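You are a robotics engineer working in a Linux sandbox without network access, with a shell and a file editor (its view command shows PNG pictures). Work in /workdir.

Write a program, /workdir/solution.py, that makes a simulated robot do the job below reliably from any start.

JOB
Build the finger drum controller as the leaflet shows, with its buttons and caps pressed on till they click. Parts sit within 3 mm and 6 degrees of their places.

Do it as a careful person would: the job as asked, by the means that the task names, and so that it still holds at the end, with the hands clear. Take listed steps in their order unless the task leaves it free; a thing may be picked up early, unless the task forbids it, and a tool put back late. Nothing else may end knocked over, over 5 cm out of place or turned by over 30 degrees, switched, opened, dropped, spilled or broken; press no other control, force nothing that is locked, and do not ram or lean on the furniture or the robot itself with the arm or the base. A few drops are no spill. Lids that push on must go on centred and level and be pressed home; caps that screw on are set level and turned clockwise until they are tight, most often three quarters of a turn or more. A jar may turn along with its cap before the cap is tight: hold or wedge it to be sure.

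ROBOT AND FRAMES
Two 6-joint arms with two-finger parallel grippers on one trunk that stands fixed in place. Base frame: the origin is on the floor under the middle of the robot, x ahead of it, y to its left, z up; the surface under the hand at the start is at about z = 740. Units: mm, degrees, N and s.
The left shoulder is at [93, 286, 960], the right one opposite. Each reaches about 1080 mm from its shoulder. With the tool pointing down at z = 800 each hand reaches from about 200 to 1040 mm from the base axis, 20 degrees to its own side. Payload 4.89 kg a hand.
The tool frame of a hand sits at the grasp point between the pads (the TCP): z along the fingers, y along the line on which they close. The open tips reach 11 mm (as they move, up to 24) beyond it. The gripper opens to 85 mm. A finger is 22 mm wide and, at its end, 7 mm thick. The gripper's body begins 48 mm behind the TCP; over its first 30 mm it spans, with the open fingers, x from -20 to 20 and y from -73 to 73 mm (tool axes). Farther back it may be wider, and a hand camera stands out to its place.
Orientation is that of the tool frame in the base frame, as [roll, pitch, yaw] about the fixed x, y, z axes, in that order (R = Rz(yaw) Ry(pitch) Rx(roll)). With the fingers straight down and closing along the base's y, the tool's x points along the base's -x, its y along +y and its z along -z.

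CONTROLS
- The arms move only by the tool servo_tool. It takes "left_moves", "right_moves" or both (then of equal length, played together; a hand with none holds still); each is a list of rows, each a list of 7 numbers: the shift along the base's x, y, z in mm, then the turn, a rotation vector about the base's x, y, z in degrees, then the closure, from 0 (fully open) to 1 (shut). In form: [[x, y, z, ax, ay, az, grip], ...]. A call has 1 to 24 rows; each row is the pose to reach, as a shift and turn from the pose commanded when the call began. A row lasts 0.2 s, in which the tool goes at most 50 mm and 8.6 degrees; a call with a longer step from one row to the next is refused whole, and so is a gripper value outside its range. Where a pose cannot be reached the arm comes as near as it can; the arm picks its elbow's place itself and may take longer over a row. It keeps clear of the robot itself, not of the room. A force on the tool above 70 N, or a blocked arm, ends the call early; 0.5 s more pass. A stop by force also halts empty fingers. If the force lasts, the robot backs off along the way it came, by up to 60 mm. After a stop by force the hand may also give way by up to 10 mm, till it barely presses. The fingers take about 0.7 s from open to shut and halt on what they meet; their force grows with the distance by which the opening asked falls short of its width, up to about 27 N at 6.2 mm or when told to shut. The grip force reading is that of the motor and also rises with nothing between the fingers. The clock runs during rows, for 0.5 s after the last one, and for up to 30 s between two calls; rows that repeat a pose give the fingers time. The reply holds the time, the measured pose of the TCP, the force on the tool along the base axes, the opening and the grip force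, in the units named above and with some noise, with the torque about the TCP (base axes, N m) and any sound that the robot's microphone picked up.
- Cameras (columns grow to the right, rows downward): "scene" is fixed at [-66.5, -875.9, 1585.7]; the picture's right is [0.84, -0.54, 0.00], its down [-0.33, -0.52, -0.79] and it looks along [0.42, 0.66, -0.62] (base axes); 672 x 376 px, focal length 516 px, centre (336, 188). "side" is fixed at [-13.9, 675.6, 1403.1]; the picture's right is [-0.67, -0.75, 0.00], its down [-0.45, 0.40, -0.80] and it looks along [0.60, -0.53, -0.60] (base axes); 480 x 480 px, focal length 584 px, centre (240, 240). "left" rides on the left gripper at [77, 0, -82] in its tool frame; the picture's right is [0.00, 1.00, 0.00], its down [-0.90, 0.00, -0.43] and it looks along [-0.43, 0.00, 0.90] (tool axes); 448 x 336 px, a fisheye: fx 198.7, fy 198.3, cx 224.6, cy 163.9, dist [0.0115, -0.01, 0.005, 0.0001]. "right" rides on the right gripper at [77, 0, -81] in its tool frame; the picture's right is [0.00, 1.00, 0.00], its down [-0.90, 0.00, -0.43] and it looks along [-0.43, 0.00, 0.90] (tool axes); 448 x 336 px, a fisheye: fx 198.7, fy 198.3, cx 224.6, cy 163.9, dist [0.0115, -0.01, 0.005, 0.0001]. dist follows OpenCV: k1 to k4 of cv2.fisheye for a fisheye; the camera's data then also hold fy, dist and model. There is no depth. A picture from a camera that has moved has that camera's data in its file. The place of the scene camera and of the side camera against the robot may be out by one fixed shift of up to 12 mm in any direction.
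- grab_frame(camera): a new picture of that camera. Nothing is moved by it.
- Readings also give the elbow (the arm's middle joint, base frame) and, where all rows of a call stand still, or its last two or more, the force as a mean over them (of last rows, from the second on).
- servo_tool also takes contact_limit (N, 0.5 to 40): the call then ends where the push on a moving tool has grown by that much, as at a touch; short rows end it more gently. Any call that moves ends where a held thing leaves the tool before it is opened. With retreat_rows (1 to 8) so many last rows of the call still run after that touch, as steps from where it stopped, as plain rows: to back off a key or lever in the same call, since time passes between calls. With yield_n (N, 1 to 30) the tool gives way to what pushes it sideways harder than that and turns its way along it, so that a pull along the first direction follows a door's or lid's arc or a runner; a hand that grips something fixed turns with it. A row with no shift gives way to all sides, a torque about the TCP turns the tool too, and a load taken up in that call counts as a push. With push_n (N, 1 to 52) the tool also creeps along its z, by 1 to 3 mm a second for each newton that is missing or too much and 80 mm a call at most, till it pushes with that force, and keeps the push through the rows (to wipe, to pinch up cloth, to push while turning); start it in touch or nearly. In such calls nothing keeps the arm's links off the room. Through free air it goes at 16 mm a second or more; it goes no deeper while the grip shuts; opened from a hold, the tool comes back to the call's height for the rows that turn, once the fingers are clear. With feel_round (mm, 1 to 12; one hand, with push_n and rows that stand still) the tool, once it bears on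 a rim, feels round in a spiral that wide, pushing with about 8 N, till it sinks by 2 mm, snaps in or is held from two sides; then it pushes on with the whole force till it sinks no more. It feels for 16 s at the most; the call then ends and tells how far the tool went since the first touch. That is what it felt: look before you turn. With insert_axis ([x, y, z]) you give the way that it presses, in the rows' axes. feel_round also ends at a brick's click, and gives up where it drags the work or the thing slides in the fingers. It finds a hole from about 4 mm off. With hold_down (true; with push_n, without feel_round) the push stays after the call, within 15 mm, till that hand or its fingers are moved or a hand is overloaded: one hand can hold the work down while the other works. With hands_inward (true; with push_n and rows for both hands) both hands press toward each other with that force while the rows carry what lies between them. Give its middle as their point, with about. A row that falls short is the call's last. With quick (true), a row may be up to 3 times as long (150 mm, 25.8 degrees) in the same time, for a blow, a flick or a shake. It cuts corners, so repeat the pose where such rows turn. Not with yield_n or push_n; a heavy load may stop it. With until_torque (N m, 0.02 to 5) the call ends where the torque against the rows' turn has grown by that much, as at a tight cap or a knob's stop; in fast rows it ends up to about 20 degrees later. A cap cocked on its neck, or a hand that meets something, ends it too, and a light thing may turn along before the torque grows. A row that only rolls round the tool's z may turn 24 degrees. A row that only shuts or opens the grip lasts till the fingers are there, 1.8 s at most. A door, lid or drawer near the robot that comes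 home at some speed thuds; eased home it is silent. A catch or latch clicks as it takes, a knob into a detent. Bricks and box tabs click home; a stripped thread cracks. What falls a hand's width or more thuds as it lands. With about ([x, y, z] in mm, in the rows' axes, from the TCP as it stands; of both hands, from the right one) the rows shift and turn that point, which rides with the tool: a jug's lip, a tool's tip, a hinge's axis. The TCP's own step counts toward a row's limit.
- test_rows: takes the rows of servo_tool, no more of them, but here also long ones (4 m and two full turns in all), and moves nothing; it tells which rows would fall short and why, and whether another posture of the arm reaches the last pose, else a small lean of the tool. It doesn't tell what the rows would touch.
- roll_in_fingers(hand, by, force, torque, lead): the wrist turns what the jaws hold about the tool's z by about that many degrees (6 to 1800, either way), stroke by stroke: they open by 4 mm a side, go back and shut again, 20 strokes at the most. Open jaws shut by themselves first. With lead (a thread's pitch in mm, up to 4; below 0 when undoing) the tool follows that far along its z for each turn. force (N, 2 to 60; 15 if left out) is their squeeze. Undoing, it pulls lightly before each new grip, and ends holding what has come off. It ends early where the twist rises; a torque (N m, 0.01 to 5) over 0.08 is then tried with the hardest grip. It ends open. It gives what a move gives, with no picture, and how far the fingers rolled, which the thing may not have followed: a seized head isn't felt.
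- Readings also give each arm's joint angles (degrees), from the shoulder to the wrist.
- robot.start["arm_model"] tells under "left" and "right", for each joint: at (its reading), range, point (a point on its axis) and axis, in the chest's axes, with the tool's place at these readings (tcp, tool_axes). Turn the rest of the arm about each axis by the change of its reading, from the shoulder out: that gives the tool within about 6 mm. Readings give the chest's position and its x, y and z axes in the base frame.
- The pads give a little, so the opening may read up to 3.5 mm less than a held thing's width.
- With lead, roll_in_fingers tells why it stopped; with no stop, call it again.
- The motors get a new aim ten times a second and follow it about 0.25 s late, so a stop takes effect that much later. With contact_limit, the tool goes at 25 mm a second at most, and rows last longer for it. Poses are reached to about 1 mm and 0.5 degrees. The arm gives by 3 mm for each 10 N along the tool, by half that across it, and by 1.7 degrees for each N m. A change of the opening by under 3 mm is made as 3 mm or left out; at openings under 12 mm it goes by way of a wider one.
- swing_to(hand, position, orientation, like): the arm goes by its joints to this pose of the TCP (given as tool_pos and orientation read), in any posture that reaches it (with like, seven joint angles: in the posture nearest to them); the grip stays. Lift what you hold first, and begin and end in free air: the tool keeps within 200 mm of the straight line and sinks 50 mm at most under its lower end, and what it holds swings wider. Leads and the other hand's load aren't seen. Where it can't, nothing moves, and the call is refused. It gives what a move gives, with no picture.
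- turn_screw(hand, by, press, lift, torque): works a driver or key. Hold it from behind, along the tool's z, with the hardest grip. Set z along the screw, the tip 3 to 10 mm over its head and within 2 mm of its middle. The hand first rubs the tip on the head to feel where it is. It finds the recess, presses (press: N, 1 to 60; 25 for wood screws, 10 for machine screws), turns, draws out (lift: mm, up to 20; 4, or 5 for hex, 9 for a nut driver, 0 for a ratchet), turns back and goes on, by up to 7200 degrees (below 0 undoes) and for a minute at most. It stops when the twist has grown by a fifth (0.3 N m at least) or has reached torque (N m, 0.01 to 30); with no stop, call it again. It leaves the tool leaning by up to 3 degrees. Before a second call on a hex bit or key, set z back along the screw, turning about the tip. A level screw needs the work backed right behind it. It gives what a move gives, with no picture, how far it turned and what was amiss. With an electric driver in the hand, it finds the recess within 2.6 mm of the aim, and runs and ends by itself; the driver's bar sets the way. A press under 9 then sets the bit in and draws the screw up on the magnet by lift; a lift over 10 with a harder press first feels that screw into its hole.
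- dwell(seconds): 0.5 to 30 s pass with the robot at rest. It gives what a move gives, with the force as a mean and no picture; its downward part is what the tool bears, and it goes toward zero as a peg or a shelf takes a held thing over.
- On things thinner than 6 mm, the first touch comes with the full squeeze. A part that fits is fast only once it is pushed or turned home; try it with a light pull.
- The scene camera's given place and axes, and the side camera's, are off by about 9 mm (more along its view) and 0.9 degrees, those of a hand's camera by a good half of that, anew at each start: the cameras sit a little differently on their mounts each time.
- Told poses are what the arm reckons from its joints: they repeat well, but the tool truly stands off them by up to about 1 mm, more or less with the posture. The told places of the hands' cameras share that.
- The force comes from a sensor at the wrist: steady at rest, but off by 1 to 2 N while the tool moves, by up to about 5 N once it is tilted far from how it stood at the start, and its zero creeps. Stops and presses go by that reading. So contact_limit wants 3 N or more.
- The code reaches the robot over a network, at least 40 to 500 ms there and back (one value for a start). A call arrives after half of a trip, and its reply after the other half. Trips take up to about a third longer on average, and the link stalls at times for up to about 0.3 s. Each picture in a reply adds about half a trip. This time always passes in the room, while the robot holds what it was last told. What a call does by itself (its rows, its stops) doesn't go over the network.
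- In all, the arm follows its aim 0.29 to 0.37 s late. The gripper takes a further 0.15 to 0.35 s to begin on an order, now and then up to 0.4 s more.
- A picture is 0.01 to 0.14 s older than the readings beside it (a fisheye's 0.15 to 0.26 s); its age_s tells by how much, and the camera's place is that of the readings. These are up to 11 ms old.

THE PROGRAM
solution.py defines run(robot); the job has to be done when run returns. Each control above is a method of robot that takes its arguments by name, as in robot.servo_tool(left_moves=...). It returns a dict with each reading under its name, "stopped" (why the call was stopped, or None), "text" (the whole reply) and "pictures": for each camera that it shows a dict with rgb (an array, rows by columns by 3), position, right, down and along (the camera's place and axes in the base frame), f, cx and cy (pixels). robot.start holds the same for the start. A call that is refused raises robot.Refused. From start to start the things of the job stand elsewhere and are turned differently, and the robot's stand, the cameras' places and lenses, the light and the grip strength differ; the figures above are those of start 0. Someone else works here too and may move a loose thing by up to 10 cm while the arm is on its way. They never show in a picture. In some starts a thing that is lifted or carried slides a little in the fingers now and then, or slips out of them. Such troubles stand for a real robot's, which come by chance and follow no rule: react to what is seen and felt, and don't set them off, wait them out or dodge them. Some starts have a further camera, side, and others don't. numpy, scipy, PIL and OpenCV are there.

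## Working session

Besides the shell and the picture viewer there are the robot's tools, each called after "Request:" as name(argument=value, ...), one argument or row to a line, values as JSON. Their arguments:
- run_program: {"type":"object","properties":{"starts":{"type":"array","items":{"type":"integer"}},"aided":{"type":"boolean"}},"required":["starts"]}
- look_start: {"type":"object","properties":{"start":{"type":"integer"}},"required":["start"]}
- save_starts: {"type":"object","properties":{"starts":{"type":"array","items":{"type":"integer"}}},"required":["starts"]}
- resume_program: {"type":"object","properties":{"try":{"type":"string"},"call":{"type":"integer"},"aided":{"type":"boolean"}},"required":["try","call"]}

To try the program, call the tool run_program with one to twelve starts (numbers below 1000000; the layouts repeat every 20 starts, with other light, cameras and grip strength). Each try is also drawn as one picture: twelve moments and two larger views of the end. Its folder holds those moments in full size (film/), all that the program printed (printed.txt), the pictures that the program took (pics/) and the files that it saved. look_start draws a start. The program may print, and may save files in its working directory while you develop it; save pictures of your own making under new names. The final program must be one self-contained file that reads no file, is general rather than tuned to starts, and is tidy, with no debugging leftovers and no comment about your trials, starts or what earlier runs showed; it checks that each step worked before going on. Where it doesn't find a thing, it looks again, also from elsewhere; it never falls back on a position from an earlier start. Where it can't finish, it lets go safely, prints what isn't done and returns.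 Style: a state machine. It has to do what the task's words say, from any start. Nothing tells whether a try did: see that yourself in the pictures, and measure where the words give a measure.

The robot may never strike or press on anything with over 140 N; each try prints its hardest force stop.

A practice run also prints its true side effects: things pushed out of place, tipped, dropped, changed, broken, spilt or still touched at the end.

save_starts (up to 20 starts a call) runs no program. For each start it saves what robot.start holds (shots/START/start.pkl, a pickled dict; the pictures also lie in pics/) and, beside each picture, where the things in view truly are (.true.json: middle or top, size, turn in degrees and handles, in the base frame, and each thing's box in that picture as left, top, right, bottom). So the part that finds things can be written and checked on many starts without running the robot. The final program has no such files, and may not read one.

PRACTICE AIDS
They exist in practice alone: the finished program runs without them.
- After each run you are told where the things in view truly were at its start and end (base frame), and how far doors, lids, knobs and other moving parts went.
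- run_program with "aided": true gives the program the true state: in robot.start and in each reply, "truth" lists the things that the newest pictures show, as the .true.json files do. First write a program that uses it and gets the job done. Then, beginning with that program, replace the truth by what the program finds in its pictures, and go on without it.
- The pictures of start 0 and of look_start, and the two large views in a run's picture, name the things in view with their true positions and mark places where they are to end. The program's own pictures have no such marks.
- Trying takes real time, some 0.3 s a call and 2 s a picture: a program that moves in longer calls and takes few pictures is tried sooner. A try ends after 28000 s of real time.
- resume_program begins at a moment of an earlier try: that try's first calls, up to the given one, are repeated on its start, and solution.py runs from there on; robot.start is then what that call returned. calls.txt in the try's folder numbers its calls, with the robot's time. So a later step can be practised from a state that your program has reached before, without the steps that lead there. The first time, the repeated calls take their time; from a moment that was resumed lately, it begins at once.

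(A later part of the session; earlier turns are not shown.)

```bash
cd /workdir && cat src/p2.py
```

```text
# ---------------------------------------------------------------- what stands on the table

@dataclass(eq=False)
class Part:
    model: Model
    pose: Pose

    @property
    def points(self):
        return self.pose(self.model.points)

    @property
    def upright(self):
        return tilt_of(self.pose.R) < 1


class Relief:
    """The height of whatever stands at each place, on a grid of 1 mm."""
    CORNER, SIZE = np.array([-200, -1000]), (1500, 2100)

    def __init__(self, ground):
        self.heights = np.full(self.SIZE, ground, np.float32)
        self.ground = ground

    def raised(self, height):
        """The same, as if things of this height stood everywhere."""
        relief = copy(self)
        relief.ground += height
        return relief

    def add(self, points, margin=2):
        cells = np.round(points[:, :2] - self.CORNER).astype(np.int32)
        low, high = np.maximum(cells.min(0) - margin, 0), cells.max(0) + margin + 1
        window = self.heights[low[0]:high[0], low[1]:high[1]]
        if window.size:
            mask = np.zeros(window.shape, np.uint8)
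            outline = cv2.convexHull(np.ascontiguousarray((cells - low)[:, ::-1], np.int32))
            cv2.fillConvexPoly(mask, outline, 1)
            cv2.polylines(mask, [outline], True, 1, 2 * margin - 1)
            np.maximum(window, mask * np.float32(points[:, 2].max()), out=window)

    def at(self, points):
        cells = np.clip(np.round(points[..., :2] - self.CORNER).astype(int), 0, np.array(self.SIZE) - 1)
        return np.maximum(self.heights[cells[..., 0], cells[..., 1]], self.ground)

    def clearance(self, points):
        return float((points[:, 2] - self.at(points)).min())


class Bench:
    """Where things are, as last seen."""

    def __init__(self):
        self.board_z = NOMINAL_TABLE + BOARD_HEIGHT
        self.board = self.rails = None
        self.large = {}  # model: pose
        self.loose, self.mounted = [], []

    def relief(self, without=None):
        table = self.board_z - BOARD_HEIGHT
        relief = Relief(table)
        if self.board:
            relief.add(self.board(BOARD.points))
            # Tall things stand beside the table, and the leaflet leans back behind the board.
            for side in (-1, 1):
                relief.add(self.board(slab(side * 780, 130, 295, 280, 85)))
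            for rise in range(0, 200, 20):
                relief.add(self.board(slab(0, 470 + rise, 480, 300, 1.9 * rise + 25)))
        if self.rails:
            relief.add(self.rails(slab(0, 0, 110, 90, -3)))
        for model, pose in self.large.items():
            if model is CASE and PANEL in self.inside:
                for wall in [slab(x, 0, 5, 81, 0) for x in (-110, 110)] + [slab(0, y, 115, 2, 0) for y in (-79, 79)]:
                    relief.add(pose(wall))
            elif model is not without:
                relief.add(pose(model.points))
            if model is PANEL and model is not without:
                relief.add(pose(slab(0, 25, 40, 4, 14)))
            if model is CIRCUIT and model is not without:
                for x, y in ENCODERS + [FADER]:
                    relief.add(pose(drum(x, y, 3, 32.5)), 1)
        for part in self.loose + self.mounted:
            if part is not without:
                relief.add(part.points)
        return relief

    @property
    def inside(self):
        """The flat parts that lie within the case."""
        return [model for model in SHEETS if model in self.large and self.covers(CASE, self.large[model].p, -60)]

    def place(self, model, pose):
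        """Notes a large part's pose; the case takes along what is in it."""
        if model is CASE and model in self.large:
            change = pose @ self.large[CASE].inverse()
            self.large.update({sheet: change @ self.large[sheet] for sheet in self.inside})
            for part in self.mounted:
                part.pose = change @ part.pose
        self.large[model] = pose

    def edges(self, model):
        """A large part's edges that show at this stage of the work."""
        if model is PANEL:
            empty = [hole for hole in BUTTON_HOLES if not self.taken(self.large[PANEL]([*hole, 0]), 20)]
            outline = ("grey", 8, PANEL not in self.inside, PANEL.edges[0][3])
            return [outline] + [("grey", 8, True, hole_edge(hole)) for hole in empty]
        return model.edges + POST_EDGES * (model is CASE and not self.inside)

    def covers(self, model, points, margin):
        pose = self.board if model is BOARD else self.large.get(model)
        if pose is None:
            return np.zeros(np.shape(points)[:-1], bool)
        return (abs(pose.inverse()(points)[..., :2]) < model.points[:, :2].max(0) + margin).all(-1)

    def supports(self, model, point, doubt):
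        """The heights that a small part near this point may stand on."""
        if not self.on_panel(point):
            return ([self.board_z] * bool(self.covers(BOARD, point, doubt))
                    + [self.board_z - BOARD_HEIGHT] * (not self.covers(BOARD, point, -doubt)))
        panel, heights = self.large[PANEL], {0}
        for hole in (panel([*hole, 0]) for hole in BUTTON_HOLES):
            distance = norm((hole - point)[:2]) - doubt
            if any(norm(part.pose.p - hole) < 5 for part in self.mounted):
                heights.update([ON_BUTTONS] * bool(distance < 22))
            elif model in BUTTONS.values() and distance < 9:
                heights.update(IN_HOLE)
        return [panel.p[2] + height for height in sorted(heights)]

    def on_panel(self, point):
        return PANEL in self.inside and self.covers(CASE, point, 0)

    def matcher(self, model, views, point, reach, step):
        """For a small part, which the case may partly hide."""
        if not self.covers(CASE, point, 0):
            views = [view.without(self.large[CASE](CASE.points)) for view in views]
        return Matcher(model, views, point, reach, step)

    def recognise(self, model, views, point):
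        """The way of resting that fits best for a small part near a point."""
        matcher = self.matcher(model, views, point, 14, 1.0)
        found = [(z, matcher.match(rot(0, 0, yaw) @ R, z + height))
                 for z in self.supports(model, point, 16) for R, height, yaws in model.rests for yaw in yaws]
        possible = [match for z, match in found if z in self.supports(model, match.pose.p, 2)]
        return best_of(possible) if possible else found[0][1]._replace(quality=0)

    def refine(self, model, views, pose):
        """A small part's pose, more exactly; it leans on something where that fits clearly better."""
        matcher = self.matcher(model, views, pose.p, 7, 0.6)
        resting = matcher.polish(matcher.match(pose.R, pose.p[2]), [(0, 0, 6, 0)])
        askew = matcher.polish(resting, [(0, 0, 0, 3), (10, 0, 0, 0), (0, 10, 0, 0), (0, 0, 6, 0)], (1, 1, 0.4))
        differs = tilt_of(askew.pose.R @ resting.pose.R.T) > 12 or abs(askew.pose.p[2] - resting.pose.p[2]) > 3
        log("refine", resting.quality, askew.quality, tilt_of(askew.pose.R @ resting.pose.R.T), askew.pose.p - resting.pose.p)
        return askew if differs and askew.quality > 1.12 * resting.quality + 0.02 else resting

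    def sightings(self, view, centre, radius, on_panel):
        """Places in a picture where a small part may be."""
        step = 1.5
        centre = np.r_[centre[:2], (self.large[PANEL].p[2] if on_panel else self.board_z - 4) + 12]
        if on_panel:
            fixed = [slab(0, 25, 40, 4, 0, 14)] + [drum(x, y, 3.5, 0, 12) for x, y in ENCODERS + [FADER]]
            view = view.without(*map(self.large[PANEL], fixed), *[part.points for part in self.mounted])
        rgb, valid = view.overhead(centre, radius + 20, step)
        ticks = (np.arange(len(rgb)) - len(rgb) // 2) * step
        points = centre + np.stack([*np.meshgrid(ticks, ticks), np.zeros(valid.shape)], -1)
        local = self.board.inverse()(points)
        sight = view.camera.p - points
        usable = ((valid > 0.9) & (abs(local[..., 0]) < 470) & (local[..., 1] > -400) & (local[..., 1] < 185)
                  & (norm(sight[..., :2], axis=-1) < 1.1 * sight[..., 2]))
        if on_panel:
            usable &= self.covers(CASE, points, 0)
        else:
            for model, pose in self.large.items():
                for rise in (0, max(pose.p[2] - centre[2], 0)):
                    usable &= ~self.covers(model, points + sight * rise / sight[..., 2:], 4)
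        found, coloured = [], np.zeros(valid.shape, bool)
        for model in SMALL_PARTS[:-1]:
            mask = ndimage.binary_opening((colour_share(rgb, model.colour) > 0.5) & usable, np.ones((4, 4)))
            coloured |= mask
            labels, count = ndimage.label(ndimage.binary_dilation(mask, iterations=4))
            for label in range(1, count + 1):
                blob = mask & (labels == label)
                if blob.sum() * step ** 2 > 70:
                    found.append((model, points[blob].mean(0)))
        if not on_panel:  # a silver cap shows as a patch with edges in all directions
            strength, direction = edge_field(np.log(blur(rgb.mean(2), 0.8) + 10))
            usable &= ~ndimage.binary_dilation(coloured, iterations=7)
            strength = np.tanh(strength / 0.05) ** 2 * usable[..., None]
            signs = blur(strength, 5) - norm(blur(strength * direction, 5), axis=-1)
        else:  # or as a patch that is not cream, once the holes are filled
            pale = (colour_share(blur(rgb, 1), "cream") < 0.5) & usable & ~coloured & self.covers(PANEL, points, -4)
            signs = blur(np.float32(pale), 4) * (len(self.mounted) >= len(BUTTON_HOLES))
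        peaks = (signs == ndimage.maximum_filter(signs, 13)) & (signs > 0.3) & usable
        found += [(ENCODER_CAP, point) for point in points[peaks]]
        return [(model, point) for model, point in found if norm((point - centre)[:2]) < radius]

    def scan(self, views, centre, radius, renew=0):
        """Adds the loose parts seen within a circle; those known within the smaller one have to be seen anew."""
        def close_views(point):
            cube = point + slab(0, 0, 10, 10, 0)
            seeing = sorted((view for view in views if view.sees(cube) == 1), key=lambda v: norm(v.camera.p - point))
            return [view for view in seeing[:4] if norm(view.camera.p - point) < 1.5 * norm(seeing[0].camera.p - point)]

        renewed = [part for part in self.loose if norm((part.pose.p - centre)[:2]) < renew and close_views(part.pose.p)]
        self.loose = [part for part in self.loose if part not in renewed]
        guesses = [(part.model, part.pose.p) for part in renewed]
        guesses += [guess for view in views for guess in self.sightings(view, centre, radius, False)]
        if PANEL in self.inside and self.covers(CASE, centre, 25):
            guesses += [guess for view in views for guess in self.sightings(view, centre, radius, True)]
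        tried = []
        for model, point in sorted(guesses, key=lambda guess: guess[0] is ENCODER_CAP):
            seeing = close_views(point)
            if not seeing or self.taken(point, 14) or any(m is model and norm((p - point)[:2]) < 8 for m, p in tried):
                continue
            tried.append((model, point))
            match = self.recognise(model, seeing, point)
            if self.on_panel(point) and 0.3 < match.quality / model.least_quality < 1:
                match = self.refine(model, seeing, match.pose)
            if (match.quality > model.least_quality and not self.taken(match.pose.p, 14)
                    and abs(self.board.inverse()(match.pose.p)[0]) < 460):
                log("   found", model.name, match.pose.p.round(), tilt_of(match.pose.R), match.quality, len(seeing))
                self.loose.append(Part(model, match.pose))

    def taken(self, point, radius):
        return any(norm((part.pose.p - point)[:2]) < radius for part in self.loose + self.mounted)


# ---------------------------------------------------------------- an arm

class Arm:
    GIVE = 0.3  # mm for each N along the tool

    def __init__(self, robot, side):
        self.robot, self.side, self.reading = robot, side, robot.start
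        self.aim, self.closure = self.tool, 0.0
        self.mount = Mount(self.tool.inverse() @ camera_pose(robot.start["pictures"][side]))
        self.camera_places = []
        self.load = None  # the held part, with its pose in the tool's frame
        self.clicks = 0
        model = robot.start["arm_model"][side]
        joints = np.array(model["point"])[[0, 1, 3, 4, 5, 6]]
        across = np.array(model["axis"][1])
        flat = joints - np.outer(joints @ across, across)
        self.base = joints[0] @ np.array(robot.start["chest axes"]) + robot.start["chest position"]
        self.span = norm(flat[2] - flat[1]) + norm(flat[3] - flat[2])
        self.wrist_link = abs((joints[5] - joints[4]) @ model["axis"][5])
        self.hand_length = abs((model["tcp"] - joints[4]) @ model["axis"][6])
        self.offset, self.forearm_offset = (joints[5] - joints[0]) @ across, (joints[3] - joints[4]) @ across

    @property
    def tool(self):
        angles = self.reading[self.side + "_orientation"]
        return Pose(np.array(self.reading[self.side + "_tool_pos"], float),
                    Rotation.from_euler("xyz", angles, degrees=True).as_matrix())

    @property
    def opening(self):
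        return self.reading[self.side + "_opening"]

    @property
    def lift(self):
        return self.reading[self.side + "_wrist_force"][2]

    def posture(self, pose):
        """How far a pose is from the joints' ends, the yaw by the way the wrist gets there, and the wrist's joints."""
        wrist = pose.p - self.hand_length * pose.R[:, 2]
        out = wrist - self.base
        bearing = heading(out) - np.degrees(np.arcsin(np.clip(self.offset / norm(out[:2]), -1, 1)))
        across = rot(0, 0, bearing)[:, 1]
        ahead = np.cross(pose.R[:, 2], across)
        inner = wrist - self.wrist_link * unit(ahead)
        stretch = norm(inner - self.base - self.offset * across)
        roll = np.degrees(np.arctan2(-pose.R[:, 0] @ across, pose.R[:, 1] @ across))
        slack = min(self.span - 8 - stretch, 2 * (166 - abs(roll)), 300 * (norm(ahead) - 0.35), stretch - 170)
        return slack, bearing + roll, np.array([wrist, inner, inner + self.forearm_offset * across])

    def slack(self, pose):
        return self.posture(pose)[0]

    def clearance(self, pose, relief, opening):
        """The least height of the hand and the wrist over what stands under them."""
        housing = np.vstack([drum(0, 0, 65, -30, count=8), drum(0, 0, 30, -65, count=6)])
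        joints = (self.posture(pose)[2][:, None] + housing).reshape(-1, 3)
        return min(relief.clearance(pose(hand_points(round(opening)))), relief.clearance(joints) - 10)

    def play(self, poses, **options):
        """One call. Tells whether it ended at a touch."""
        rows = [[*map(float, pose.p - self.aim.p), *map(float, rotvec(pose.R @ self.aim.R.T)), self.closure]
                for pose in poses]
        lift, moved = self.lift, norm(poses[-1].p - self.aim.p)
        self.reading = self.robot.servo_tool(**{self.side + "_moves": rows}, **options)
        self.aim, stopped = poses[-1], self.reading["stopped"]
        self.clicks += any(word in line for line in self.reading["text"].splitlines() if "heard" in line
                           for word in ("snap", "click"))
        error = np.r_[self.tool.p - self.aim.p, rotvec(self.tool.R @ self.aim.R.T)]
        if "feel_round" in options:
            self.aim = self.aim.shifted(error[:3] - UP * self.GIVE * max(self.lift - lift, 0))
        elif stopped and "contact_limit" in options and norm(error[:2]) < 3:
            self.aim = self.aim.shifted(UP * (error[2] - self.GIVE * max(self.lift - lift, 0)))
        elif stopped or any("out of reach" in key for key in self.reading):
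            self.aim = self.tool
            raise Fault(f"the {self.side} arm's move ended early: {stopped or 'out of reach'}")
        elif len(poses) > 2 and poses[-1] is poses[-2] and moved > 5 and not options:
            self.aim = self.aim.nudged(error * (0.2 if norm(error) < 2 else 1))
        return bool(stopped)

    def line(self, start, end):
        """Poses along a straight way, with the turn going round the side that the wrist allows."""
        ends = []
        for pose in (start, end):
            yaw, pitch, roll = Rotation.from_matrix(pose.R @ down(0)).as_euler("ZYX", degrees=True)
            near = self.posture(pose)[1]
            ends.append(np.r_[pose.p, near + wrap(yaw - near), -pitch, roll])
        way = ends[1] - ends[0]
        count = int(max(norm(way[:3]) / (30 if self.load else 45), (norm(way[3:5]) + abs(way[5])) / 8)) + 1
        return [Pose(x[:3], down(*x[3:])) for x in ends[0] + way * np.arange(1, count + 1)[:, None] / count]

    def follow(self, poses):
        poses = poses + poses[-1:] * 2
        while poses:
            count = len(poses) if len(poses) <= 22 else 18
            self.play(poses[:count])
            poses = poses[count:]

    def move(self, pose):
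        self.follow(self.line(self.aim, pose))

    def rise(self, height):
        self.move(self.aim.shifted(UP * height))

    def route(self, start, end, relief, opening):
        """A way up, across and down that is within reach and clear of everything, or None."""
        relief = relief.raised(BOARD_HEIGHT + 27)  # a part may have been moved into the way
        for rise, back in product((0, 12, 25, 50, 80, 120), (0, 70)):
            tops = [Pose(np.r_[pose.p[:2], max(pose.p[2], min(start.p[2], end.p[2]) + rise)], pose.R)
                    for pose in (start, end)]
            across = self.line(*tops)
            if back:
                middle = across[len(across) // 2]
                pull = back * unit((self.base - middle.p) * [1, 0, 0])
                corners = [tops[0], tops[0].shifted(pull), tops[1].shifted(pull), tops[1]]
                across = [pose for a, b in zip(corners, corners[1:]) for pose in self.line(a, b)]
            checked = [tops[0]] + across
            checked += [Pose((a.p + b.p) / 2, a.R) for a, b in zip(checked, across)]
            carried = self.load.pose(outline_of(self.load.model)) if self.load else np.zeros((1, 3))
            if all(self.slack(pose) > -4 and self.clearance(pose, relief, opening) > 6
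                   and relief.clearance(pose(carried)) > 6 for pose in checked):
                up = self.line(start, tops[0]) + [tops[0]] if tops[0].p[2] > start.p[2] else []
                return up + across + ([tops[1]] + self.line(tops[1], end) if tops[1].p[2] > end.p[2] else [])
        return None

    def travel(self, end, relief, opening=None):
        way = self.route(self.aim, end, relief, max(opening or 0, self.opening))
        if way is None:
            raise Fault(f"no clear way for the {self.side} arm")
        if opening is not None:
            self.closure = 1 - opening / 85
        self.follow(way)

    def lower(self, z, limit=4, rate=1.0, way=UP):
        """Down till it touches, to z at the most. Tells whether it touched."""
        while self.aim.p[2] > z + 0.7:
            depth = min(self.aim.p[2] - z, 24 * rate)
            count = int(np.ceil(depth / rate - 1e-6))
            if self.play([self.aim.shifted(-way * depth * (i + 1) / count) for i in range(count)], contact_limit=limit):
                return True
        return False

    def feel_in(self, width, force):
        self.play([self.aim] * 8, push_n=force, feel_round=width, insert_axis=[0, 0, -1])

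    def grip(self, opening):
        self.closure = 1 - opening / 85
        self.play([self.aim])

    def holds(self, width):
        return width - 4 < self.opening < width + 2.5

    def picture(self):
        picture = self.robot.grab_frame(camera=self.side)["pictures"][self.side]
        self.camera_places.append(self.tool.inverse()(picture["position"]))
        self.mount.place = Pose(np.mean(self.camera_places, 0), self.mount.place.R)
        view = View(picture, self.mount, self.opening)
        self.aim = view.tool
        return view

    def look(self, target, distance, relief, yaw=0, lean=0, roll=0):
        """A picture of a point, from as near to the asked side as the arm can get."""
        for more, turn in product((0, 10, -15, 20, -30, 30, 45), (1, 0.75, 0.5, 0)):
            home = heading(target - self.base)
            R = down(home + wrap(yaw - home) * turn, min(lean + more, 25), roll)
            for further in (0, 40, 80):
                pose = Pose(target - R @ (CAMERA_PLACE + CAMERA_AXIS * (distance + further)), R)
                if (self.slack(pose) > 0 and self.clearance(pose, relief, 85) > 8
                        and self.route(self.aim, pose, relief, 85)):
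                    self.travel(pose, relief, 85)
                    return self.picture()
        raise Fault(f"the {self.side} arm finds no place to look from")


@lru_cache(maxsize=None)
def outline_of(model):
    """Points of a carried part to test against what stands under it."""
    if model in SHEETS:
        return surface_points([[(-x, x) for x in model.points[:, :2].max(0)] + [(-3, -3)]], 12)
    return model.points
```

```bash
cd /workdir && sed -n 1,430p src/p3.py
```

```text
# ---------------------------------------------------------------- how to take a small part

# The tool's pose on the part, the width between the pads, the opening on the way there, and what speaks against it.
Grasp = namedtuple("Grasp", "pose width opening cost")


def pads_at(point, R, bite, width):
    """The tool's pose that has this point between the pads, that far behind their tips."""
    return Pose(point - R[:, 2] * (tip_reach(width) - bite), R)


def way_up(R):
    """The way up within the plane of the pads, for 1 mm of height."""
    way = UP - R[:, 1] * R[2, 1]
    return way / way[2]


def closing_lines(part):
    """The directions, about level, along which the fingers can close on a part; with its width and where they bear."""
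    R = part.pose.R
    for axis, width, patch in part.model.pinches:
        if axis is not None:
            lines = [R[:, axis]]
        elif abs(R[2, 2]) > 0.99:
            lines = [rot(0, 0, yaw)[:, 1] for yaw in range(0, 180, 15)]
        else:
            lines = [rot(*R[:, 2] * angle) @ unit(np.cross(R[:, 2], UP)) for angle in range(0, 180, 30)]
        yield from ((sign * line, width, part.pose(patch)) for line in lines for sign in (1, -1) if abs(line[2]) < 0.6)


def righting(part, R):
    """How far a hand that takes a part at this orientation can right it, and at which lean it then sets it down.

    Rank 0 is upright, 1 onto its side, and 2 just to another place.
    """
    x, y, z = part.pose.R[:, 2] @ R
    upright = np.degrees(np.arctan2(-x, -z))
    if abs(y) < 0.3 and -68 < upright < 30:
        return 0, upright
    if abs(y) < 0.3 and tilt_of(part.pose.R) > 135 and -68 < upright + 90 < 0:
        return 1, upright + 90
    return 2, lean_of(R)


def lean_of(R):
    return np.degrees(np.arcsin(-R[2, 0]))


def room_under(pose, width, part, R):
    """How much higher than a held part the hand ends, once it is turned to this orientation."""
    return (hand_points(width) @ R[2]).min() - (pose.inverse()(part.points) @ R[2]).min()


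def grasps(arm, part, relief, leans, turning=False):
    """For each way to close and each lean, the firmest grasp that the arm reaches with the hand clear of things."""
    for (line, width, patch), lean in product(closing_lines(part), leans):
        R = down(heading(line) - 90)
        R = swing(R[:, 1], line) @ R @ rot(0, -lean, 0)
        middle = patch.mean(0)
        if arm.slack(pads_at(middle, R, 0, width).shifted(45 * UP)) < 0:
            continue
        attitudes = [R, down(0, righting(part, R)[1])] if turning else [R]
        x, _, z = ((patch - middle) @ R).T
        options = []
        for side, bite in product(range(-8, 9, 2), np.arange(6, -6.1, -1)):
            borne = (abs(x - side) < 9.5) & (z < bite - 1.4)
            if borne.sum() >= 4:
                pose = pads_at(middle + side * R[:, 0], R, bite, width)
                room = min(room_under(pose, width, part, attitude) for attitude in attitudes)
                if room > 1.3:
                    options.append((30 * (1 - borne.mean()) + abs(side) + 2 * max(4 - room, 0), pose))
        for cost, pose in sorted(options, key=lambda option: option[0]):
            gaps = (gap for gap in (14, 8, 5) if arm.clearance(pose, relief, width + gap) > 1.2)
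            if arm.clearance(pose, relief, width) > 1.2 and (gap := next(gaps, 0)):
                yield Grasp(pose, width, width + gap, cost + 2 * (14 - gap) + 80 * abs(line[2]) + strain(arm, pose))
                break


def strain(arm, pose):
    """Speaks for poses well within reach, with the camera on the robot's side."""
    slack, yaw, _ = arm.posture(pose)
    return max(20 - slack, 0) + abs(yaw - heading(pose.p - arm.base) / 2) / 15


def tip_of(R):
    """The point of the shut fingertips that presses, from the TCP; and how much lower their lowest edge is."""
    side = -np.sign(R[2, 0]) * (abs(R[2, 0]) > 0.02)
    point = R @ [8 * side, 0, tip_reach(0)]
    return np.r_[point[:2], point[2] - 3 * abs(R[2, 0])]


# ---------------------------------------------------------------- the job

class State(Enum):
    FIND_KIT = auto()
    CALIBRATE = auto()
    FIND_BOARD = auto()
    SEARCH = auto()
    FIND_CASE = auto()
    NEXT_STEP = auto()
    TAKE_SHEET = auto()
    SEAT_SHEET = auto()
    CHECK_SHEET = auto()
    INSPECT = auto()
    TURN_OVER = auto()
    NUDGE = auto()
    TAKE_PART = auto()
    INSERT = auto()
    PRESS = auto()
    CHECK_ALL = auto()
    RECOVER = auto()
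    GIVE_UP = auto()
    FINISH = auto()
    END = auto()


class Builder:
    FAULTS_PER_STEP, TURNS_PER_STEP = 10, 12

    def __init__(self, robot):
        self.robot, self.bench = robot, Bench()
        self.left, self.right = Arm(robot, "left"), Arm(robot, "right")
        self.arm = self.right
        self.todo = list(STEPS)
        self.faults, self.turns = Counter(), Counter()
        self.nudges = []  # the ways that parts have been pushed
        self.calibrated, self.parked = set(), set()
        self.part = self.grasp = self.place = self.lost_at = None
        self.laid_out = {}  # where each flat part last lay level, clear of the case
        self.setbacks = []  # where small parts were not found or not taken
        self.search_due = self.case_due = False

    def run(self):
        state = State.FIND_KIT
        while state is not State.END:
            try:
                state = getattr(self, state.name.lower())()
            except (Fault, self.robot.Refused, np.linalg.LinAlgError) as fault:
                print(f"{state.name}: {fault}")
                self.faults[len(self.todo)] += 1
                if state in (State.GIVE_UP, State.FINISH):
                    state = State.END
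                else:
                    state = State.RECOVER if self.faults[len(self.todo)] < self.FAULTS_PER_STEP else State.GIVE_UP
        if self.todo:
            print("Not done:", ", ".join(step.model.name for step in self.todo))
        else:
            print("The controller is built.")

    # -------- shared by the states

    @property
    def step(self):
        return self.todo[0]

    @property
    def doubt(self):
        """How often the present step has gone wrong."""
        return self.faults[len(self.todo)]

    def park(self, arm):
        if arm not in self.parked:
            arm.travel(Pose(np.array([400, 1.2 * arm.base[1], 1000]), down(0)), self.bench.relief(), 85)
            self.parked.add(arm)

    def use(self, arm):
        self.park(self.left if arm is self.right else self.right)
        self.parked.discard(arm)
        self.arm = arm
        return arm

    def nearest_arms(self, point):
        return sorted((self.left, self.right), key=lambda arm: norm(point - arm.base) - 60 * (arm is self.arm))

    def look_round(self, target, distance, sides, lean=0):
        relief = self.bench.relief()
        home = heading(target - self.arm.base) / 2
        return [self.arm.look(target, distance, relief, home + side, lean) for side in sides]

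    def seek(self, arm, model, z):
        """Finds a large part roughly, looking from one place after another."""
        self.use(arm)
        known = self.bench.large.get(model)
        inward = -np.sign(arm.base[1])
        places = [(600, arm.base[1] + inward * y) for y in (200, 380, 20)] + [(450, arm.base[1] + inward * 250)]
        for x, y in ([np.minimum(known.p[:2] - [90, 0], [620, 2000])] if known else []) + places:
            arm.travel(Pose(np.array([x, y, 960.0]), down(0, 10)), self.bench.relief(), 85)
            view = arm.picture()
            match = locate(model, [view], level(x + 70, y, z), 270, range(0, 360, 6))
            log("seek", model.name, match.pose.p, match.pose.yaw, match.quality)
            if match.quality > 0.33:
                self.bench.place(model, match.pose)
                return
        raise Fault(f"the {model.name} is not in sight")

    def look_down_on(self, model, distance=200):
        return self.look_round(self.bench.large[model].p, distance, (-50, 10) if self.doubt % 2 else (0, 50), -20)

    def measure_case(self, views):
        """Finds the case near where it was; once it is covered, by what lies in it."""
        bench, guess = self.bench, self.bench.large[CASE]
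        edges, spread = bench.edges(CASE), (5, 5, 1, 0.003, 0.003, 3)
        pose, agreeing = fit_edges(edges, views, guess, spread, (6, 3, 2, 2))
        if agreeing < 0.7 or norm(pose.p - guess.p) > 3 or not bench.inside:
            face = ([CASE] + bench.inside)[-1]
            rough = locate(face, views, level(*bench.large[face].p, guess.yaw), 140, range(0, 360, 6)).pose
            reversed_by_sight = face is not CASE and abs(wrap(rough.yaw - guess.yaw)) > 90
            rough = level(*rough.p[:2], guess.p[2], rough.yaw + 180 * reversed_by_sight)
            pose, agreeing = fit_edges(edges, views, rough, spread, (6, 3, 2, 2))
        log("measure case", pose.p, pose.yaw, tilt_of(pose.R), agreeing)
        if agreeing < 0.5:
            if not bench.inside:
                self.seek(self.arm, CASE, guess.p[2])
            raise Fault("the case was not where it had been")
        bench.place(CASE, pose)

    def measure_sheet(self, model, views):
        """Finds a flat part near where it was, lying level or leaning on something."""
        bench, guess = self.bench, self.bench.large[model]

        def fit(pose):
            return fit_edges(bench.edges(model), views, pose, (8, 8, 10, 5, 5, 4), (6, 4, 2, 2))

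        pose, agreeing = fit(guess)
        if agreeing < 0.7 or norm(pose.p - guess.p) > 3:
            rough = locate(model, views, level(*guess.p[:2], bench.board_z + 18, guess.yaw), 170, range(0, 360, 6),
                           (-12, 12)).pose
            pose, agreeing = fit(rough)
            if agreeing < 0.8:
                fits = [(pose, agreeing)] + [fit(start) for start in locate_leaning(model, views, rough)]
                pose, agreeing = max(fits, key=lambda found: found[1])
        log("measure", model.name, pose.p, pose.yaw, tilt_of(pose.R), agreeing)
        if agreeing < 0.5:
            self.seek(self.arm, model, guess.p[2])
            raise Fault(f"the {model.name} was not where it had been")
        bench.large[model] = pose
        return pose

    def close_on(self, model, grasp, part_pose):
        """Down onto a part, shut, and up with it."""
        arm, way = self.arm, way_up(grasp.pose.R)
        if arm.lower(grasp.pose.p[2], limit=5, rate=2, way=way) and arm.tool.p[2] > grasp.pose.p[2] + 2:
            raise Fault(f"the fingers met something over the {model.name}")
        arm.grip(0)
        if not arm.holds(grasp.width):
            raise Fault(f"the fingers closed to {arm.opening} mm, not on the {model.name}")
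        arm.load = Part(model, arm.tool.inverse() @ part_pose)
        self.bench.large.pop(model, None)
        self.bench.loose = [part for part in self.bench.loose if part is not self.part]
        log("hold", arm.load.pose.p, arm.opening)
        self.grasp = grasp
        arm.move(arm.aim.shifted(45 * way))
        self.check_hold()

    def check_hold(self):
        if not self.arm.holds(self.grasp.width):
            raise Fault(f"the {self.arm.load.model.name} is no longer held as it was taken")

    def let_go(self, opening, rise=45):
        self.arm.grip(opening)
        self.arm.load = None
        self.arm.rise(rise)

    # -------- getting to know the table

    def find_kit(self):
        z = self.bench.board_z
        for arm, model, height in ((self.left, PANEL, SHEETS[PANEL].laid_out), (self.right, CASE, CASE_HEIGHT),
                                   (self.right, CIRCUIT, SHEETS[CIRCUIT].laid_out)):
            if model not in self.bench.large:
                self.seek(arm, model, z + height)
        return State.CALIBRATE

    def calibrate(self):
        """Each hand's camera is calibrated on a flat part; a light touch on that part gives its true height."""
        for arm, model in ((self.right, CIRCUIT), (self.left, PANEL)):
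            if arm in self.calibrated:
                continue
            self.use(arm)
            guess, relief = self.bench.large.pop(model), self.bench.relief()
            relief.add(guess(model.points) + 35 * UP)
            sides = ((0, -25, 0, 175), (0, 10, 0, 230), (90, -10, 0, 190), (0, -10, 20, 190), (-90, -10, 0, 190))
            views = [arm.look(guess.p, distance, relief, yaw, lean, roll) for yaw, lean, roll, distance in sides]
            offset, pose, agreeing = calibrate(model, views, guess, 10)
            log("calibrate", offset, pose.p, pose.yaw, agreeing)
            if agreeing < 0.7:
                raise Fault(f"the pictures of the {model.name} do not agree")
            spot = pose(SHEETS[model].bare) + tip_reach(0) * UP
            arm.travel(Pose(spot + 45 * UP, down(0)), relief, 0)
            arm.move(Pose(spot + 7 * UP, down(0)))
            if not arm.lower(spot[2] - 6):
                raise Fault(f"the {model.name} is not felt where it is seen")
            felt = level(*pose.p[:2], arm.tool.p[2] - tip_reach(0), pose.yaw)
            arm.rise(55)
            if abs(felt.p[2] - pose.p[2]) > 4:
                raise Fault(f"the {model.name} is felt at another height than it is seen")
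            arm.mount.offset, self.bench.large[model], agreeing = calibrate(model, views, felt, 0.05)
            log("calibrate", arm.mount.offset, felt.p, agreeing)
            self.calibrated.add(arm)
        self.laid_out = {model: self.bench.large[model] for model in SHEETS}
        self.bench.rails = self.bench.large[PANEL]
        self.bench.board_z = np.mean([self.bench.large[model].p[2] - SHEETS[model].laid_out for model in SHEETS])
        case = self.bench.large[CASE]
        self.bench.large[CASE] = level(*case.p[:2], self.bench.board_z + CASE_HEIGHT, case.yaw)
        return State.FIND_BOARD

    def look_along(self, board, row, columns=(370, 220, 70)):
        """Pictures along the project board, this far behind its middle line."""
        views = []
        for arm in sorted((self.left, self.right), key=lambda arm: arm is not self.arm):
            self.use(arm)
            views += [arm.look(board([-np.sign(arm.base[1]) * x, row, 0]), 260, self.bench.relief(), 0, -15)
                      for x in columns]
        return views

    def find_board(self):
        bench = self.bench
        ends = [bench.large[model].p for model in (PANEL, CIRCUIT)]
        guess = level(*np.mean(ends, 0)[:2], bench.board_z, heading(ends[1] - ends[0])) @ level(0, -47, 0)
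        views = self.look_along(guess, -150 + 40 * (self.doubt % 3))
        matcher = Matcher(BOARD, views, guess.p, 70, 3)
        best = best_of(matcher.match(rot(0, 0, yaw) @ guess.R, bench.board_z) for yaw in range(-15, 16, 3))
        best = matcher.polish(best, [(0, 0, 1.5, 0)])
        log("board", best.pose.p, best.pose.yaw, best.quality)
        if best.quality < 0.02:
            raise Fault("the project board's edges are not in sight")
        bench.board = best.pose
        bench.scan(views, bench.board([0, -110, 0]), 560)
        return State.SEARCH

    def setbacks_at(self, part):
        return sum(norm((part.pose.p - point)[:2]) < 12 for point in self.setbacks)

    def missing(self):
        """The small parts that are still needed and not in sight."""
        return (Counter(step.model for step in self.todo if step.model not in SHEETS)
                - Counter(part.model for part in self.bench.loose if self.setbacks_at(part) < 2))

    def search(self):
        """Looks for small parts, from one place after another, till none is missing."""
        bench, odd = self.bench, self.doubt % 2
        lost_at, self.lost_at, self.search_due = self.lost_at, None, False
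        for point in ([lost_at, bench.large[CASE].p] if lost_at is not None else []):
            if self.missing():
                self.use(self.nearest_arms(point)[0])
                bench.scan(self.look_round(point, 210, (-50, 50, 135 - 270 * odd), -5), point, 190)
        for row in (30, -140, -260):
            if self.missing():
                views = self.look_along(bench.board, row + 30 * odd, (410, 270, 130, 0) if odd else (370, 220, 70))
                bench.scan(views, bench.board([0, -110, 0]), 560)
        if self.missing():
            case = bench.large[CASE].p
            self.use(self.nearest_arms(case)[0])
            bench.scan(self.look_round(case, 190, (-110, -35, 35, 110), 5), case, 190)
        log("search", *[f"\n   {p.model.name} {p.pose.p.round()} {tilt_of(p.pose.R):.0f}" for p in bench.loose])
        return State.NEXT_STEP

    def find_case(self):
        self.use(self.nearest_arms(self.bench.large[CASE].p)[0])
        self.measure_case(self.look_down_on(CASE, 240))
        self.case_due = False
        return State.NEXT_STEP

    def next_step(self):
        if len(self.calibrated) < 2:
            return State.FIND_KIT
        if self.bench.board is None:
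            return State.FIND_BOARD
        if self.case_due:
            return State.FIND_CASE
        if self.search_due:
            return State.SEARCH
        if not self.todo:
            return State.CHECK_ALL
        return State.TAKE_SHEET if self.step.model in SHEETS else State.INSPECT

    # -------- circuit board and top panel

    def sheet_home(self, model):
        case = self.bench.large[CASE]
        return case @ level(0, 0, SHEETS[model].home)

    def sheet_grasp(self, arm, model):
        """The best grasp on a flat part with which this arm also reaches its place in the case, or None."""
        sheet, pose, home = SHEETS[model], self.bench.large[model], self.sheet_home(model)
        options = []
        for yaw, lean in product((0, 180), (0, 10, -10, 20, -20)):
            hold = pads_at(np.array(sheet.grip, float) + UP * abs(lean) / 5, down(yaw, lean), 0, sheet.width)
            ends = [(pose @ hold).shifted(60 * UP), (home @ hold).shifted(60 * UP)]
            if min(arm.slack(end) for end in ends) > 0:
                cost = abs(lean) * 2 + sum(strain(arm, end) for end in ends)
                options.append(Grasp(hold, sheet.width, sheet.width + 16, cost))
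        return min(options, key=lambda grasp: grasp.cost, default=None)

    def take_sheet(self):
        model, bench = self.step.model, self.bench
        arms = [arm for arm in self.nearest_arms(bench.large[model].p) if self.sheet_grasp(arm, model)]
        if not arms:
            raise Fault(f"no arm reaches both the {model.name} and the case")
        arm = self.use(arms[0])
        pose = self.measure_sheet(model, self.look_down_on(model))
        if self.seated(model, pose):
            return State.CHECK_SHEET
        if not bench.covers(CASE, pose(outline_of(model)), 0).any():
            self.measure_case(self.look_down_on(CASE))
            if tilt_of(pose.R) < 1.5:
                self.laid_out[model] = pose
        grasp = self.sheet_grasp(arm, model)
        if grasp is None:
            raise Fault(f"the {model.name} is out of this arm's reach")
        arm.travel((pose @ grasp.pose).shifted(45 * UP), bench.relief(), grasp.opening)
        pose, agreeing = fit_edges(model.edges, [arm.picture()], pose, (5, 5, 0.5, 0.3, 0.3, 2), (4, 2, 2))
        log("before grasp", pose.p, pose.yaw, agreeing)
        if agreeing < 0.5:
            raise Fault(f"the {model.name} has been moved")
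        grasp = grasp._replace(pose=pose @ grasp.pose)
        arm.move(grasp.pose.shifted(20 * way_up(grasp.pose.R)))
        self.close_on(model, grasp, pose)
        return State.SEAT_SHEET

    def seated(self, model, pose):
        off = self.sheet_home(model).inverse() @ pose
        log("seated?", off.p, rotvec(off.R))
        return norm(off.p[:2]) < 2.5 and abs(off.p[2]) < 1.5 and tilt_of(off.R) < 1 and abs(off.yaw) < 2

    def sheet_in_hand(self):
        """From one picture, renews the held part's pose in the fingers and, close to it, the case's."""
        arm, load = self.arm, self.arm.load
```

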